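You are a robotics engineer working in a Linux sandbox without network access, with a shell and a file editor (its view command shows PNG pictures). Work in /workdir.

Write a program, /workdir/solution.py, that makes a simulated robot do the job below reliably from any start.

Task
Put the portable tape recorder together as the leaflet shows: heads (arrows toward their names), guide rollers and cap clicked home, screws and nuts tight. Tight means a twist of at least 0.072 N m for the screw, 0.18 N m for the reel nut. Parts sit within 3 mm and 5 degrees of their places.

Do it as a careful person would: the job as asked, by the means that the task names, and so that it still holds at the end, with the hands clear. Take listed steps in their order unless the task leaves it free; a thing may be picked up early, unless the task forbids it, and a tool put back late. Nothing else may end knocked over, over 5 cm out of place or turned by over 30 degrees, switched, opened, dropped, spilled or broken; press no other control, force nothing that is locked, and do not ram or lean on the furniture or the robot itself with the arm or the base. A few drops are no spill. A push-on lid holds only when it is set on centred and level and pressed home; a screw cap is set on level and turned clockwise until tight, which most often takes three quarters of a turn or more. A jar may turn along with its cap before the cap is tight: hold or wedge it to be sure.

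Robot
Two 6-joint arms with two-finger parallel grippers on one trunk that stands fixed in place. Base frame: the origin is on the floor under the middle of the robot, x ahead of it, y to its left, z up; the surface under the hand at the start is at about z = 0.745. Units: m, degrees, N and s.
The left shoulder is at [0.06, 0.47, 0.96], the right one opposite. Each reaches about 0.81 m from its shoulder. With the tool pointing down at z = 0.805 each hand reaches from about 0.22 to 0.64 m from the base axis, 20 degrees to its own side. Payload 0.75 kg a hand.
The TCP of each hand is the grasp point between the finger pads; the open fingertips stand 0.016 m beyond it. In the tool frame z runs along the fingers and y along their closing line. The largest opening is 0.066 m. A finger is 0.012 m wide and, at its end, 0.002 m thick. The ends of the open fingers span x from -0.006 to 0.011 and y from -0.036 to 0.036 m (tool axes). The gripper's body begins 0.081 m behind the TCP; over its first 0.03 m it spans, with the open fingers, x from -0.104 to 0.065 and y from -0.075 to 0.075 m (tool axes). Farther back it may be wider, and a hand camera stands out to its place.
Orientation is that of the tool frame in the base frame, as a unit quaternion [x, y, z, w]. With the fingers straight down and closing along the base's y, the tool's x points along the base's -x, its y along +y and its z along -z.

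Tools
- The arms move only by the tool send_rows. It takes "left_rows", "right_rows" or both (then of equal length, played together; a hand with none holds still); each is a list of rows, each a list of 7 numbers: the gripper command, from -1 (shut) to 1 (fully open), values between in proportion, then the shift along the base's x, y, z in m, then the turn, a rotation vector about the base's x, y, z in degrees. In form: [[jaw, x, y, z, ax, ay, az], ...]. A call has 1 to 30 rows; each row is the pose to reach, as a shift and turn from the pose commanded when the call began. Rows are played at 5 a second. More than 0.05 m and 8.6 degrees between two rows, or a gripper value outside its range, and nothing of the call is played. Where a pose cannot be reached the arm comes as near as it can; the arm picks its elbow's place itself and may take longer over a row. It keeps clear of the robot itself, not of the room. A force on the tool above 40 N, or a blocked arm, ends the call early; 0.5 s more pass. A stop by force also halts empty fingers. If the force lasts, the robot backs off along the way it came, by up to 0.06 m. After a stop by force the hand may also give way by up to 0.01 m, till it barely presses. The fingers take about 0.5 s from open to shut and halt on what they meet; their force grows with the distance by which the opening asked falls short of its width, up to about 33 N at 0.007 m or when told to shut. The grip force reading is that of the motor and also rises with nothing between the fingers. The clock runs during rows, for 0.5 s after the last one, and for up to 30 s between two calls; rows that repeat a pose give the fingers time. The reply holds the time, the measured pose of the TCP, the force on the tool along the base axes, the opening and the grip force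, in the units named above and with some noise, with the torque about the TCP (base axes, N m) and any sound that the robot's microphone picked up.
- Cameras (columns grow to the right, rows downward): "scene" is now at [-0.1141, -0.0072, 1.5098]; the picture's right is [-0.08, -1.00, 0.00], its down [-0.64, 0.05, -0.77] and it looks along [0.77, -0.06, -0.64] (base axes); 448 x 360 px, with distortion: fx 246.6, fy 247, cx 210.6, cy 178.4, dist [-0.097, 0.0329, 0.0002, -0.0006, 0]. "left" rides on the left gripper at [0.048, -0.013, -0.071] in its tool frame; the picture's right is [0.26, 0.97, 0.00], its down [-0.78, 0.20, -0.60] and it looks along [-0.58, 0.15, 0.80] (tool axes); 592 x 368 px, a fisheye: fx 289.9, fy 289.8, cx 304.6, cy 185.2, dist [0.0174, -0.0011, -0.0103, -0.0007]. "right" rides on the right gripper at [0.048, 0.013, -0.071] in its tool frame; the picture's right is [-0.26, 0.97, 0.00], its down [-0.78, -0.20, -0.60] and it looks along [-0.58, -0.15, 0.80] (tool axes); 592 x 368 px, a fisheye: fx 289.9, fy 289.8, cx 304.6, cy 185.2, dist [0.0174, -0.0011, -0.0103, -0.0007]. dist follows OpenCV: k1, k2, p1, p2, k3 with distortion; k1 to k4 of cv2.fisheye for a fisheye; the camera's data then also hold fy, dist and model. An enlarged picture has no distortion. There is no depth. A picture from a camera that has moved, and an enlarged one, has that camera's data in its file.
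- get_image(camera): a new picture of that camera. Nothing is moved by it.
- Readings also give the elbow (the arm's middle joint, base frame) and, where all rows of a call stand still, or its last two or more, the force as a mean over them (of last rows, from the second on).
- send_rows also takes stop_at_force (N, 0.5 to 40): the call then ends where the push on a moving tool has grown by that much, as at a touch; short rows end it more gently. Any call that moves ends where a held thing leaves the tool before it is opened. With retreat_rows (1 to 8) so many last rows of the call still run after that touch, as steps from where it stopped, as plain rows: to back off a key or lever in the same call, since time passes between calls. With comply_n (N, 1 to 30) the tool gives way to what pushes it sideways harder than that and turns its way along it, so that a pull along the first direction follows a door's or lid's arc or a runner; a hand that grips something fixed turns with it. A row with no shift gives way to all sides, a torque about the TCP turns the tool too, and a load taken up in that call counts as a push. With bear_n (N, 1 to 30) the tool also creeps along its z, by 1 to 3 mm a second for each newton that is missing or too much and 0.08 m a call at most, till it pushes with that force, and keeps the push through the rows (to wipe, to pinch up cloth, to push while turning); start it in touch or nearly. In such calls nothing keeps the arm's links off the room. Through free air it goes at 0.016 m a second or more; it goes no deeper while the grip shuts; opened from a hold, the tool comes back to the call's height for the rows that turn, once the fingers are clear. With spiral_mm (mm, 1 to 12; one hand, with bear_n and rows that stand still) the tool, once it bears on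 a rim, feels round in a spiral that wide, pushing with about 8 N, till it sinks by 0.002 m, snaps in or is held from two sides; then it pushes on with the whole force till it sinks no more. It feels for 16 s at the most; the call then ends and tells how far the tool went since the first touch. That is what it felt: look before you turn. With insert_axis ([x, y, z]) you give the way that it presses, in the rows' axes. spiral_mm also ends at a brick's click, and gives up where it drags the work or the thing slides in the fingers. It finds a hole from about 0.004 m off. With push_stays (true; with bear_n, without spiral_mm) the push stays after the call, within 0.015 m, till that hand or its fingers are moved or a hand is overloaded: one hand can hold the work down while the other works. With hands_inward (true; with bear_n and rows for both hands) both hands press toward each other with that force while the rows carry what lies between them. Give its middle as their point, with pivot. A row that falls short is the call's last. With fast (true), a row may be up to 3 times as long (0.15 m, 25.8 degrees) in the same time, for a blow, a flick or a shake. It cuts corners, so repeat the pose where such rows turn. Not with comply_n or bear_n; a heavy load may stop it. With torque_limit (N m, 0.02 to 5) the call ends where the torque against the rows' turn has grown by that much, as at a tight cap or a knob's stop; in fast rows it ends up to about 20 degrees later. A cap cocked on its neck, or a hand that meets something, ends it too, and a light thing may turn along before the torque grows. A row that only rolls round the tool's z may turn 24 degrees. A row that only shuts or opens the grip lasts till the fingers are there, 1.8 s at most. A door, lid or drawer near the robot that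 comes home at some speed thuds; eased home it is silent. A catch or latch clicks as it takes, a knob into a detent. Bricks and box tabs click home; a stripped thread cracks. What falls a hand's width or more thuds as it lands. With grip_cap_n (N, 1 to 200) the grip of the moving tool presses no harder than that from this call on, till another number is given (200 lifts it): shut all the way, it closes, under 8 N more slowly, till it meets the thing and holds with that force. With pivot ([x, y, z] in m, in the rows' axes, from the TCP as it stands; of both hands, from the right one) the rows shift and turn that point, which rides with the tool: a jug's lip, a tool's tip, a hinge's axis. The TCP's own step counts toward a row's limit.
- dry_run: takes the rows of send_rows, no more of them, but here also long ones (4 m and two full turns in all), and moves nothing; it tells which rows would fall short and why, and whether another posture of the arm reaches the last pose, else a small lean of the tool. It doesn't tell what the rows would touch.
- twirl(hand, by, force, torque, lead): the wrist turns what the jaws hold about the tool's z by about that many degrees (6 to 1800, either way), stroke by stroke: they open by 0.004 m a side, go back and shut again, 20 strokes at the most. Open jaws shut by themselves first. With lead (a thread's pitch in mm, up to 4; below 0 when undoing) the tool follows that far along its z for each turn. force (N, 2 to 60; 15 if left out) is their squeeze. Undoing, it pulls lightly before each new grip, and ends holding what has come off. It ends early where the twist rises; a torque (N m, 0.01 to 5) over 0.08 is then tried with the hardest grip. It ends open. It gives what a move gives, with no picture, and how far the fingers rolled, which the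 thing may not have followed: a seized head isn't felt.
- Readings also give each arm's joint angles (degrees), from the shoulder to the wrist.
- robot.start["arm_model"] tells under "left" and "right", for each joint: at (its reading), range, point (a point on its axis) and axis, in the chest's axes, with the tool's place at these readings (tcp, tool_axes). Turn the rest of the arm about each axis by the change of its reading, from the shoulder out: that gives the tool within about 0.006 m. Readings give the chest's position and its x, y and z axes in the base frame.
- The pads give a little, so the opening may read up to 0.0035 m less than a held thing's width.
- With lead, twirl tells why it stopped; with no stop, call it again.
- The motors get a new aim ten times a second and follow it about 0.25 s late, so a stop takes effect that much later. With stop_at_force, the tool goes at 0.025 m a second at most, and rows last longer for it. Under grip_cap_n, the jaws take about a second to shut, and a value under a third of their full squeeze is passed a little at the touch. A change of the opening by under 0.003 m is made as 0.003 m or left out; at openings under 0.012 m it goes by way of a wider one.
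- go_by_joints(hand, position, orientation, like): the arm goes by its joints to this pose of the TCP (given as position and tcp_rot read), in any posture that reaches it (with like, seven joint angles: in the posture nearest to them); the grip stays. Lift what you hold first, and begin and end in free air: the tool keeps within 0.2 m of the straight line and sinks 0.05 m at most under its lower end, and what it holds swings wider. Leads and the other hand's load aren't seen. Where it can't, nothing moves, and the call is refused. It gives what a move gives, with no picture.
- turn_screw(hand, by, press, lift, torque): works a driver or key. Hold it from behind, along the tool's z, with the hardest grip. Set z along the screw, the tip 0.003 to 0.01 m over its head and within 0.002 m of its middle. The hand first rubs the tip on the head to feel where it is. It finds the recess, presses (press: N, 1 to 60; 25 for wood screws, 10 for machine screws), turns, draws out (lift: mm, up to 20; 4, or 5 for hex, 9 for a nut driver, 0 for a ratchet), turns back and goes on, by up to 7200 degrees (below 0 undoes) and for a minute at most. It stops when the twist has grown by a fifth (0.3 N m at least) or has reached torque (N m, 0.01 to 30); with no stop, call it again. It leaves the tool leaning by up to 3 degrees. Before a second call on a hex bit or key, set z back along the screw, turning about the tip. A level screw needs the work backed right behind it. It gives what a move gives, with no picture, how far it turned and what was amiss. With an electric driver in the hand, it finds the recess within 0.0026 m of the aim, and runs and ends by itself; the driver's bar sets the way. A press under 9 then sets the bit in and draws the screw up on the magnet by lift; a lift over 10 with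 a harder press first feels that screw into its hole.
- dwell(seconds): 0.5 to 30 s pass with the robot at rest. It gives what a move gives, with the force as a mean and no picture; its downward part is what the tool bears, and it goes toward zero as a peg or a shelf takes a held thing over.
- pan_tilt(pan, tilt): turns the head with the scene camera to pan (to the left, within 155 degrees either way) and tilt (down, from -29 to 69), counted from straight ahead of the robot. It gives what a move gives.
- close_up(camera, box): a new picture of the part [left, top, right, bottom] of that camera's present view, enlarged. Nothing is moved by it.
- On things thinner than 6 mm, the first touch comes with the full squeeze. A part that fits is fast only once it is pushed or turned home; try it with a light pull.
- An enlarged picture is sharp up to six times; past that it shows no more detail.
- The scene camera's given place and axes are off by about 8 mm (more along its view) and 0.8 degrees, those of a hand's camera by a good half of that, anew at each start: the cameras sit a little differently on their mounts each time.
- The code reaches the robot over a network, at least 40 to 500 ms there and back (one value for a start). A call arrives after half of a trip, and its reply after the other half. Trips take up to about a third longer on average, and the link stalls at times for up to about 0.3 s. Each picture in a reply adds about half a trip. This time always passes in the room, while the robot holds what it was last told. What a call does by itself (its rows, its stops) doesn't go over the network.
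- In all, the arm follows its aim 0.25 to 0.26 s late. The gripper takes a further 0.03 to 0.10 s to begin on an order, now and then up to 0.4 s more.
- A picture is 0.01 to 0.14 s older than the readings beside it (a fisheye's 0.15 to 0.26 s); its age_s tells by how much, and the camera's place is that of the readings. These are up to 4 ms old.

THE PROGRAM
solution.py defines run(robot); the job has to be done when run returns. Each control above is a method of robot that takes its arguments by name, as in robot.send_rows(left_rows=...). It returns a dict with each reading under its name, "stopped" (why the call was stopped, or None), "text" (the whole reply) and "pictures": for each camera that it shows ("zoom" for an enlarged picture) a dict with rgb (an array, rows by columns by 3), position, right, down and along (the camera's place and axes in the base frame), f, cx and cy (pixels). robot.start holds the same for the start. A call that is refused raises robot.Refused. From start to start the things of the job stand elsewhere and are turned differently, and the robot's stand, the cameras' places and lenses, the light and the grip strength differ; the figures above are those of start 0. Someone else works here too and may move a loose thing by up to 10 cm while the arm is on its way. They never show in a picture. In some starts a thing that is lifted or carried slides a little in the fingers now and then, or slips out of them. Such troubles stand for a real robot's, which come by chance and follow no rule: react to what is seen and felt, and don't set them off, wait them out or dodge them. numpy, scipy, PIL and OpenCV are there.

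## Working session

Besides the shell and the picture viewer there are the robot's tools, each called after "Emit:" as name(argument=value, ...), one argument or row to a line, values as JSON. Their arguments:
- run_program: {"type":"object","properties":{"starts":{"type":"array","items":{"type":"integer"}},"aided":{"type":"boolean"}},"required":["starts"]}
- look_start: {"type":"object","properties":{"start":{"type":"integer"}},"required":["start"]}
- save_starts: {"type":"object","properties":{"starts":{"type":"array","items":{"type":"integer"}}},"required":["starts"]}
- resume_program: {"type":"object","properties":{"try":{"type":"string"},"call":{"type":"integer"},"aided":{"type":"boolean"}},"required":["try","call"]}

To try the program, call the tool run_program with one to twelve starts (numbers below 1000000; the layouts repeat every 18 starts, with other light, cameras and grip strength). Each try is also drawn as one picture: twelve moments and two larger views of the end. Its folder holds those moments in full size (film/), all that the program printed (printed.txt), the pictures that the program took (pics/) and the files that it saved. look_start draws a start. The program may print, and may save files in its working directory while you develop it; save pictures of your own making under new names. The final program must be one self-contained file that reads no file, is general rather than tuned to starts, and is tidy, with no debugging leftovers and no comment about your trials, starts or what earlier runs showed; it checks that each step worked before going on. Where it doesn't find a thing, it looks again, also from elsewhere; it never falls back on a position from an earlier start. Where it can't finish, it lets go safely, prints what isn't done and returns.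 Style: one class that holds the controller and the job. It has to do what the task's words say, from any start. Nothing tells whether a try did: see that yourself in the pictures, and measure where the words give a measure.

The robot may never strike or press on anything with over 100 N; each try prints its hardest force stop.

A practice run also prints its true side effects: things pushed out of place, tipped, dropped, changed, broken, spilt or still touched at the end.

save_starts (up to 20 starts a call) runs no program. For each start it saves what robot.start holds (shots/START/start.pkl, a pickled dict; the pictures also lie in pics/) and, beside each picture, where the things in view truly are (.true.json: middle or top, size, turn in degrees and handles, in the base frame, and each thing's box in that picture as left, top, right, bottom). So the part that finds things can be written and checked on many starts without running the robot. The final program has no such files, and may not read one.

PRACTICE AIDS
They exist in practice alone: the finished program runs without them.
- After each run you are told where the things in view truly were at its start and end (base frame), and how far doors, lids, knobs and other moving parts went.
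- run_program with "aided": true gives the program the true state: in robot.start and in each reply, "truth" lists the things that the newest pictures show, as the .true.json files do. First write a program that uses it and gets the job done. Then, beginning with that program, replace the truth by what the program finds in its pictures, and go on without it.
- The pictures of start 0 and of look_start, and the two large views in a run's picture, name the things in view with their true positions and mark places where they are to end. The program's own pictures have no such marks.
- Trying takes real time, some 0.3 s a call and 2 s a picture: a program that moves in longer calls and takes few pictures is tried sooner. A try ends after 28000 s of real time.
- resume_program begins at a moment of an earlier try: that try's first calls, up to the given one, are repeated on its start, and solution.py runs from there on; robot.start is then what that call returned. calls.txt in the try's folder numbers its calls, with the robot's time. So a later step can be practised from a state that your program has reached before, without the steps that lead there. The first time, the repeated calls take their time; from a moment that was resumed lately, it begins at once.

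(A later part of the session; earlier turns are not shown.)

```bash
cd /workdir/dev; wc -l src/*.py; cat sub.py; cat src/f_job.py | head -420
```

```text
   166 src/a_geom.py
   283 src/b_shapes.py
   514 src/c_vision.py
   205 src/d_plan.py
   662 src/e_robot.py
   432 src/f_job.py
  2262 total
"""usage: from sub import sub; sub('e_robot', old, new)"""
import glob,os
def sub(name,old,new,count=1):
    p=glob.glob(f'/workdir/dev/src/{name}*.py')[0] if '/' not in name else name
    s=open(p).read();assert s.count(old)>=1,('missing',old[:70]);assert count!=1 or s.count(old)==1,('many',old[:70])
    open(p,'w').write(s.replace(old,new))
def cut(name,start,end,new):
    p=glob.glob(f'/workdir/dev/src/{name}*.py')[0] if '/' not in name else name
    s=open(p).read();a=s.index(start);b=s.index(end,a+1) if end else len(s);open(p,'w').write(s[:a]+new+s[b:])
def build(): os.system('python3 /workdir/dev/build.py')

    # ---- bringing a held part onto its seat

    def over(self, seat, goal, height):
        """The tool's pose that holds the part so high (mm) over its goal."""
        return self.recorder() @ shift(z=height) @ goal @ inv(self.held.pose)

    def aside(self, seat):
        """The shift from a seat's axis toward the hole of the loose part that has to be passed on the way there."""
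        mouth = seat.pose @ shift(z=seat.clear)
        for thing in self.things:
            if thing.seat and thing.name == seat.through:
                return shift(*0.7 * (self.recorder() @ (thing.pose @ inv(thing.seat.pose) @ mouth - mouth))[:2, 3] / MM)
        return np.eye(4)

    def height_above(self, hand, goal):
        """How far (mm) the held part is above its goal."""
        return (self.tool(hand) @ self.held.pose - self.recorder() @ goal)[2, 3] / MM

    def sight_both(self, hand, seat, loose):
        view = self.look(hand)
        if not self.sight_held(view, loose):
            raise Mishap(f"the {seat.name} sits askew in the fingers")
        if not (self.sight_recorder(view) or self.sight_recorder(self.look(hand, (60, 0, 540, 368)))):
            raise Mishap("the recorder is not where it was")
        for thing in self.things:
            if thing.seat and thing.name == seat.through:
                self.measure(view, thing)

    def offer(self, hand, seat, goal):
        """Holds the part in line with its seat, just clear of the pin or hole."""
        self.travel(hand, self.over(seat, goal, seat.clear + 20))
        self.offered = SimpleNamespace(thing=self.held, seat=seat, pose=shift(z=seat.rest) @ goal, hand=hand)
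        for loose, height, within in ((True, 7, 1), (False, 3, 0.5)):
            self.sight_both(hand, seat, loose)
            if np.linalg.norm(wrist_of(hand, self.over(seat, goal, seat.rest))) > SAFE_REACH + (1 if seat.through else 6) * MM:
                raise Mishap(f"the {seat.name} has turned in the fingers, and its place is now out of reach")
            self.settle(hand, self.aside(seat) @ self.over(seat, goal, seat.clear + height), within, 6)

    def ease(self, hand, seat, goal):
        """Lowers a screw or the cover by small steps and with a light touch, since a push tips the one and drags the other.
        A screw draws the cover into line, and feels round for its hole where it is caught. False if it does not get down."""
        spots = [(0, 0), *disc(0.9, corners=6), *disc(1.6, corners=8)]
        if not seat.through:
            self.follow(hand, line(self.tool(hand), self.over(seat, goal, 22), 2))
        for _ in range(55):
            height, load = self.height_above(hand, goal), self.reply[hand + "_ft_force"][2]
            spots = spots[int(load > 3.8):]
            if height < seat.rest + (3.5 if load > 3.8 else 1.5) or not spots:
                break
            aim = shift(*spots[0]) @ (self.aside(seat) if height > seat.clear - 2 else np.eye(4)) @ self.over(seat, goal, height)
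            miss = self.tip_miss(hand, aim)[:2]
            astray = np.hypot(*miss)
            step = 2.6 if seat.rest + 4 < height < seat.clear - 5 else np.clip(2 - 2 * astray, 0.4, 1.3)
            self.nudge(hand, shift(*miss * (astray < 0.4), -np.clip(4.8 - load, 0, step)) @ aim, sinking=True)
        return self.height_above(hand, goal) < seat.rest + 3.5

    def slide(self, hand, seat, goal):
        """Lowers the held part to where it rests; False if it does not get there. A part that is caught at the mouth is
        moved in circles; farther down it is pushed harder."""
        radii, pushes, mouth = [1.2, 2.2, 3], [6, 10, 15], seat.clear - 4
        for depth in (0.5, 2.8):
            self.creep(hand, self.over(seat, goal, max(seat.clear - depth, seat.rest)), 0.6, 4)
        while (height := self.height_above(hand, goal)) > seat.rest + 1:
            self.check_grip(hand, self.held)
            self.follow(hand, line(self.over(seat, goal, height), self.over(seat, goal, max(height - 5, seat.rest - 3)), 2))
            now = self.height_above(hand, goal)
            if now > max(height - 1.5, seat.rest + 1):
                if now > mouth and radii:
                    circle = disc(radii.pop(0), corners=8)
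                    spots = (*circle / 2, *circle, (0, 0))
                    self.follow(hand, [shift(*spot) @ self.over(seat, goal, now - 1) for spot in spots], pushes=3)
                elif now <= mouth and pushes:
                    self.follow(hand, [self.over(seat, goal, now - 1)] * 3, pushes=pushes.pop(0))
                else:
                    return now < seat.rest + 3.5
        return True

    def press(self, hand, most):
        """Pushes straight down ever harder, till a snap is heard."""
        aim = self.tool(hand)
        for push in np.linspace(10, most, 5):
            if self.snapped or self.follow(hand, [aim] * 3, pushes=push - np.array([4, 2, 0])):
                break
            aim[2, 3] = self.tool(hand)[2, 3]
        self.follow(hand, [self.tool(hand)] * 2)
        return self.snapped

    def press_in(self, hand, seat, goal):
        """Presses the held part into its catch, setting it straight before each push; False if it stands on the rim."""
        for most in (26, 30, 34):
            self.sight_both(hand, seat, most > 26)
            if most > 26 and self.height_above(hand, goal) > seat.clear - 2:
                return False
            self.settle(hand, self.over(seat, goal, min(self.height_above(hand, goal), seat.rest)), 0.7, 4)
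            self.held.latched = self.press(hand, most)
            if self.held.latched:
                break
        if self.held.latched and self.held.kind.period == 360:
            self.sight_both(hand, seat, True)
            self.follow(hand, [self.over(seat, goal, self.height_above(hand, goal))] * 4, pushes=(4, 4, 8, 12))
        return True

    def swing(self, hand, seat, by, drop=0, push=0):
        """Turns the gripped part about its seat's axis."""
        start, centre = self.tool(hand), (self.recorder() @ seat.pose)[:3, 3]
        shares = np.linspace(0, 1, int(abs(by) / 8) + 3)[1:]
        self.follow(hand, [shift(z=-drop * share) @ swung(start, centre, by * share) for share in shares], pushes=push)

    def retake(self, thing):
        """Lifts a part off its seat, to be put on anew."""
        stroke = self.plan_stroke(thing, self.upright(thing), abs(TURNS))
        self.clasp(thing, stroke)
        goal = thing.seat.pose @ turn("z", yaw_of(thing.pose))
        self.offered = SimpleNamespace(thing=thing, seat=thing.seat, pose=thing.pose, hand=stroke.hand)
        thing.pose, thing.seat, self.held = inv(self.tool(stroke.hand)) @ self.pose_of(thing), None, thing
        thing.pose[1, 3] -= (thing.pose @ thing.kind.holds[0])[1, 3]
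        self.lift(stroke.hand, 12)
        return stroke.hand, goal

    def insert(self, seat):
        """Fetches a part and slides it onto its seat; there it is clicked in, or a nut is started on its thread."""
        hand, goal = self.retake(self.thing_on(seat)) if self.thing_on(seat) else self.fetch(seat)
        thing, gently, self.snapped = self.held, seat.name in ("head cover", "screw"), False
        clicks = seat.task == "click" and (thing.kind.period < 360 or abs(yaw_of(goal)) < 15)
        for _ in range(5 if seat.through else 3):
            self.offer(hand, seat, goal)
            if (self.ease if gently else self.slide)(hand, seat, goal) and (not clicks or self.press_in(hand, seat, goal)):
                break
            self.lift(hand, seat.clear + 5 - self.height_above(hand, goal))
        else:
            raise Mishap(f"the {seat.name} does not go onto its place")
        if not gently:
            if seat.task == "screw":
                self.swing(hand, seat, -50, 1, 4)
            self.follow(hand, [self.tool(hand)])
        self.release(hand)
        thing.pose, thing.seat = inv(self.recorder()) @ thing.pose, seat
        self.inspect(hand, thing)
        if not self.lodged(seat):
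            raise Mishap(f"the {seat.name} stands on the rim of its hole")
        self.leg, self.offered, self.barred = None, None, []

    # ---- working on a part that is on its seat

    def height_of(self, thing):
        return (thing.pose - thing.seat.pose)[2, 3] / MM

    def lodged(self, seat):
        """The part on a seat, unless it is a screw that has not gone down its hole."""
        thing = self.thing_on(seat)
        return None if thing and seat.through and self.height_of(thing) > seat.rest + 3.5 else thing

    def upright(self, thing):
        """The pose in the world that a fitted part has when it stands straight on its seat."""
        yaw = yaw_of(thing.pose) * (thing.kind.period > 90)
        return self.recorder() @ thing.seat.pose @ shift(z=self.height_of(thing)) @ turn("z", yaw)

    def measure(self, view, thing):
        """Measures how a part sits on its seat; False if it does not show there."""
        part, guess, cover = thing.kind, self.upright(thing), thing.name == "head cover"
        doubts = [spread((0.5, 0.5, 2), (2, 2, 5))] * 2
        if cover:  # it has play on its pillars
            guess[:2, 3] = (self.recorder() @ thing.pose)[:2, 3]
            doubts = spread(1.3, (0.5, 0.5, 1.3)), spread(3, (1, 1, 3))
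        elif thing.seat.through:
            doubts[1] = spread((1, 1, 5), 7)
        found = fit_either(self.restated(view, thing), part.shape, guess, *doubts)
        if thing.seat.task == "click" and part.period == 360 and not thing.latched:
            self.paint(view, view.hand)
            found = find(view, part, [np.eye(4)], guess[:3, 3], 0.002, ((1, 1, 2), (5, 5, 6)), 2)
        pose = inv(self.recorder()) @ found.pose
        shows = (found.score > (0.25 if thing.latched else 0.42) and found.points >= 35 * cover
                 and np.linalg.norm((pose - thing.seat.pose)[:2, 3]) < (6 if cover else 4) * MM and tilt_of(pose) < 14)
        if shows:
            thing.pose = pose
        return shows

    def inspect(self, hand, thing):
        """Looks at a part on its seat. One that is not there is struck off."""
        view = self.look(hand)
        self.sight_recorder(view)
        if not self.measure(view, thing):
            self.offered = SimpleNamespace(thing=thing, seat=thing.seat, pose=thing.pose, hand=hand)
            self.things = [other for other in self.things if other is not thing]
            raise Mishap(f"the {thing.name} does not show on its place")

    def plan_stroke(self, thing, pose, penalty):
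        stroke = best_stroke(thing.kind, pose, self.reliefs(thing), penalty, thing.kind.period < 90)
        if not np.isfinite(stroke.cost):
            raise Mishap(f"the {thing.name} cannot be gripped on its place")
        return stroke

    def clasp(self, thing, stroke):
        """Grips a fitted part."""
        hand = stroke.hand
        self.travel(hand, shift(z=22) @ self.upright(thing) @ stroke.grasp, min(thing.kind.width + 9, 66))
        self.inspect(hand, thing)
        self.settle(hand, shift(z=8) @ self.upright(thing) @ stroke.grasp, 0.8)
        self.settle(hand, self.upright(thing) @ stroke.grasp, 0.7, 4)
        self.grip(hand, 0)
        self.check_grip(hand, thing)

    def unclasp(self, hand, thing):
        self.grip(hand, min(thing.kind.width + 9, 66))
        self.lift(hand, 22)
        self.inspect(hand, thing)

    def set_home(self, thing):
        """Sees that a loosely fitting part is all the way down."""
        if self.height_of(thing) > 2.5:
            stroke = self.plan_stroke(thing, self.upright(thing), abs(TURNS))
            self.clasp(thing, stroke)
            self.follow(stroke.hand, line(self.tool(stroke.hand), shift(z=-self.height_of(thing)) @ self.tool(stroke.hand), 1), pushes=6)
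            thing.pose[2, 3] = thing.seat.pose[2, 3] + MM
            self.unclasp(stroke.hand, thing)
        if self.height_of(thing) > 2.8:
            raise Mishap(f"the {thing.name} does not go all the way down")

    def aim_head(self, thing):
        """Turns a head's arrow toward its name, or as far that way as the hand can; once there, presses it home."""
        left = abs(wrapped(yaw_of(thing.pose) + TURNS))
        stroke = self.plan_stroke(thing, self.upright(thing), left / 40 + 2 * (left > 7) + abs(TURNS) / 500)
        self.clasp(thing, stroke)
        left, self.snapped = wrapped(yaw_of(thing.pose) + stroke.by), False
        by = stroke.by - left * (abs(left) < 12)
        self.swing(stroke.hand, thing.seat, by + np.sign(by), 0, 2)
        thing.pose = thing.pose @ turn("z", by)
        if abs(left) < 12 and not thing.latched and self.press(stroke.hand, 32):
            thing.latched, thing.pose[2, 3] = True, thing.seat.pose[2, 3]
        self.unclasp(stroke.hand, thing)

    def push_home(self, thing):
        """Presses on a part from above with the fingertips."""
        gap = 14 if thing.name == "guide roller" else 1
        top = shift(z=corners_of(thing.kind.shape)[:, 2].max() / MM)
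        grasps = tools_for((top @ turn("z", np.arange(0, 360, 10)))[:, None], LEANS, 0.01).reshape(-1, 4, 4)
        tools = shift(z=2) @ self.upright(thing) @ grasps
        costs = np.array([tool_costs(hand, tools, self.reliefs(), gap, push=CLICK) for hand in HANDS])
        if not np.isfinite(costs.min()):
            raise Mishap(f"the top of the {thing.name} is out of reach")
        hand, grasp, self.snapped = HANDS[costs.min(1).argmin()], grasps[costs.min(0).argmin()], False
        self.travel(hand, shift(z=20) @ self.upright(thing) @ grasp, 40)
        self.inspect(hand, thing)
        self.settle(hand, shift(z=4) @ self.upright(thing) @ grasp, 0.8, gap=gap)
        self.creep(hand, shift(z=-2) @ self.upright(thing) @ grasp, 0.8)
        if self.press(hand, 22 if thing.latched else 37):
            thing.latched, thing.pose[2, 3] = True, thing.seat.pose[2, 3]
        self.lift(hand, 22)
        self.grip(hand, 40)
        self.inspect(hand, thing)

    def click(self, thing):
        """Sees that a part is clicked home, and that a head's arrow points at its name. A part that stays down after
        two of the hardest pushes is home, even if its snap was not heard."""
        head, twists, pushes = thing.kind.period == 360, 0, 0
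        while twists + pushes < 6:
            askew = abs(wrapped(yaw_of(thing.pose))) * head
            thing.latched |= pushes > 1 and askew < 10 and self.height_of(thing) < 1.5
            aimed = askew < (2.5 if twists < 2 else 4)
            if thing.latched and aimed and (pushes or head * tilt_of(thing.pose) < 2):
                return
            if thing.latched and not aimed or head and not thing.latched and (askew > 10 or twists < pushes):
                self.aim_head(thing)
                twists += 1
            else:
                self.push_home(thing)
                pushes += 1
        raise Mishap(f"the {thing.name} does not click home")

    def tighten(self, thing):
        """Turns a screw or nut clockwise, stroke by stroke, till it withstands ever more twist three times running, or till
        it has been turned on well past the length of its thread, with the fingers slipping on it."""
        seat, (lowest, twist) = thing.seat, THREADS[thing.name]
        penalty = np.where(TURNS < 0, 200 / abs(TURNS + 0.01), np.inf)
        stroke = self.plan_stroke(thing, shift(z=lowest + 0.7) @ self.recorder() @ seat.pose, penalty)
        hand, angles = stroke.hand, np.linspace(0, stroke.by, 2 * int(-stroke.by / 16) + 3)

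        def tool(angle, up=0):
            return shift(z=up + max(lowest - self.height_of(thing), 0)) @ self.upright(thing) @ turn("z", angle) @ stroke.grasp

        self.clasp(thing, stroke)
        advance, left, streak, withstood = -stroke.by / 360 * seat.pitch, seat.rest + 2, 0, False
        for count in itertools.count(1):
            left = min(left, self.height_of(thing) + 2.5)
            thing.pose[2, 3] -= np.clip(self.height_of(thing), 0, advance) * MM
            path = [tool(angle) for angle in angles]
            stopped = self.follow(hand, path[1:], 0, pushes=2, torque_limit=twist + 0.025 * streak) or ""
            reached = np.argmin([np.linalg.norm(apart(each, self.tool(hand))[3:]) for each in path])
            streak = (streak + 1) * ("torque" in stopped and self.height_of(thing) < 1.5)
            withstood |= streak > 0
            if self.holds(hand, thing):
                left -= advance
            elif stopped and self.height_of(thing) < 0.7 and reached > len(path) / 2:
                left -= advance / 2
            if left < 0 or streak > 2 or count * advance > seat.rest + 5 or not self.lodged(seat):
                break
            self.glide(hand, [tool(angle, 5) for angle in angles[reached::-2]] + [tool(0, 3)] * 2, thing.kind.width + 12, fast=True)
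            if count % 4 == 0:
                self.inspect(hand, thing)
            self.creep(hand, tool(0), 1, 3)
        self.unclasp(hand, thing)
        if self.height_of(thing) > 2 or not withstood and (left > 0 or thing.name == "reel nut"):
            raise Mishap(f"the {thing.name} is not tight yet")

    # ---- bringing the recorder within reach

    def berth(self):
        """A pose nearer to the robot and square to it, to which only loose parts are in the recorder's way; None if there is none."""
        here = self.recorder()
        fixed = [body for thing in self.things if thing.name in CLUTTER for body in placed(thing.kind.shape, thing.pose)]
        relief, way = reliefs_of(self.floor, fixed)[1], -unit(here[:2, 3])
        for length in np.arange(np.clip(np.hypot(*here[:2, 3]) / MM - 520, 25, 130), 5, -5):
            berth = shift(*way * length) @ here @ turn("z", -wrapped(yaw_of(here), 90))
            outline = carry(berth, level(np.vstack([np.linspace((-150, y), (150, y), 60) for y in (-117, 105)]), 0))
            if np.percentile(heights_at(relief, outline), 90) < TABLE + 3 * MM:
                return berth
        return None

    def clear_way(self, berth):
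        """Sets aside the parts that the recorder would run into, or come too near to."""
        case = np.vstack([level(oblong(-150, 150, -117, 105), z) for z in (-69, 4)])
        swept = lump(np.vstack([carry(self.recorder(), case), carry(berth, case)]))
        arrived = reliefs_of(self.floor * 0, placed(RECORDER.shape, shift(x=-20) @ berth))[2]
        for thing in [thing for thing in self.things if thing.name in KINDS and not thing.seat]:
            if heights_at(arrived, carry(thing.pose, footprint(thing.kind))).any():
                self.set_aside(thing, swept)

    def tow(self, berth):
        """Draws the recorder along the table with both hands, by a pair of its pins."""
        pins = pin_grasps(self.recorder(), self.reliefs())
        if not np.isfinite(pins.cost):
            raise Mishap("the recorder's pins are out of reach")
        for hand, grasp in pins.grasps.items():
            self.travel(hand, shift(z=30) @ self.recorder() @ grasp, 24, hand == HANDS[0])
            self.sight_recorder(self.look(hand))
            self.settle(hand, self.recorder() @ grasp, 1, 5)
            self.grip(hand, 0)
            if self.gap(hand) < 2:
                raise Mishap("the pin is not between the fingers")
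        ways = {hand: ((berth - self.recorder()) @ grasp)[:3, 3] for hand, grasp in pins.grasps.items()}
        self.play({hand: [frame(origin=share * (way + TOW_LAG * unit(way))) @ tool_at(hand, self.arms[hand].aim)
                          for share in np.linspace(0, 1, 31)[1:]] for hand, way in ways.items()})
        for hand in HANDS:
            self.follow(hand, [self.tool(hand)])
        for hand in HANDS:
            self.grip(hand, 24)
            self.lift(hand, 35)

    def draw_nearer(self):
        """Brings the recorder's seats within easy reach, as far as there is room."""
        for _ in range(4):
            berth = None if within_reach(self.recorder(), self.floor) else self.berth()
            if berth is None:
                break
            self.clear_way(berth)
            self.tow(berth)
            self.survey()
        self.moored = True

    # ---- the job

    def next_seat(self):
        """The first seat in the leaflet's order that needs work. Screws and nuts are started in pairs, then tightened."""
        for step in LEAFLET:
            unfinished = [seat for seat in step if not (self.thing_on(seat) and self.thing_on(seat).done)]
            if unfinished:
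                return min(unfinished, key=lambda seat: seat.task == "screw" and bool(self.lodged(seat)))
        return None

    def advance(self, seat):
        thing = self.lodged(seat)
        if thing:
            {"set": self.set_home, "click": self.click, "screw": self.tighten}[seat.task](thing)
            thing.done = True
        elif self.moored:
            self.insert(seat)
        else:
            self.draw_nearer()

    def let_go(self):
        """Puts what is held back where it was taken, and opens and raises the hands."""
        if self.held and self.leg and self.holds(self.leg.hand, self.held):
            with suppress(Mishap):
                self.lift(self.leg.hand, 40)
                self.put_down(self.leg.hand, self.leg.start)
                self.offered = None
        self.things, self.held = [thing for thing in self.things if thing is not self.held], None
        for hand in HANDS:
            if not self.arms[hand].parked:
                self.grip(hand, min(self.gap(hand) + 10, 66))
                self.follow(hand, line(self.tool(hand), shift(z=30) @ self.tool(hand), 7))

    def recover(self):
        """Frees the hands and takes stock. A part that was lost over its seat may have landed on it."""
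        self.let_go()
        self.barred += [self.leg] * bool(self.leg)
        offered, self.offered, self.leg = self.offered, None, None
        if offered:
            thing = offered.thing
            thing.seat, thing.pose = offered.seat, offered.pose
            self.things = [other for other in self.things if other is not thing] + [thing]
            with suppress(Mishap):
                self.hover(offered.hand, self.pose_of(thing)[:3, 3], backs=(70, 100))
                self.inspect(offered.hand, thing)
            self.offered = None
        self.survey()

    def run(self):
        """Works through the leaflet. After a mishap it takes stock and goes on from what it then finds."""
        self.reply = self.robot.pan_tilt(pan=0, tilt=48)
        mishaps, shaken = Counter(), True
        while (seat := self.next_seat()) and mishaps[id(seat)] < 8:
            try:
                if shaken:
                    self.recover()
                else:
                    self.advance(seat)
                shaken = False
            except (Mishap, self.robot.Refused, ValueError) as mishap:
```

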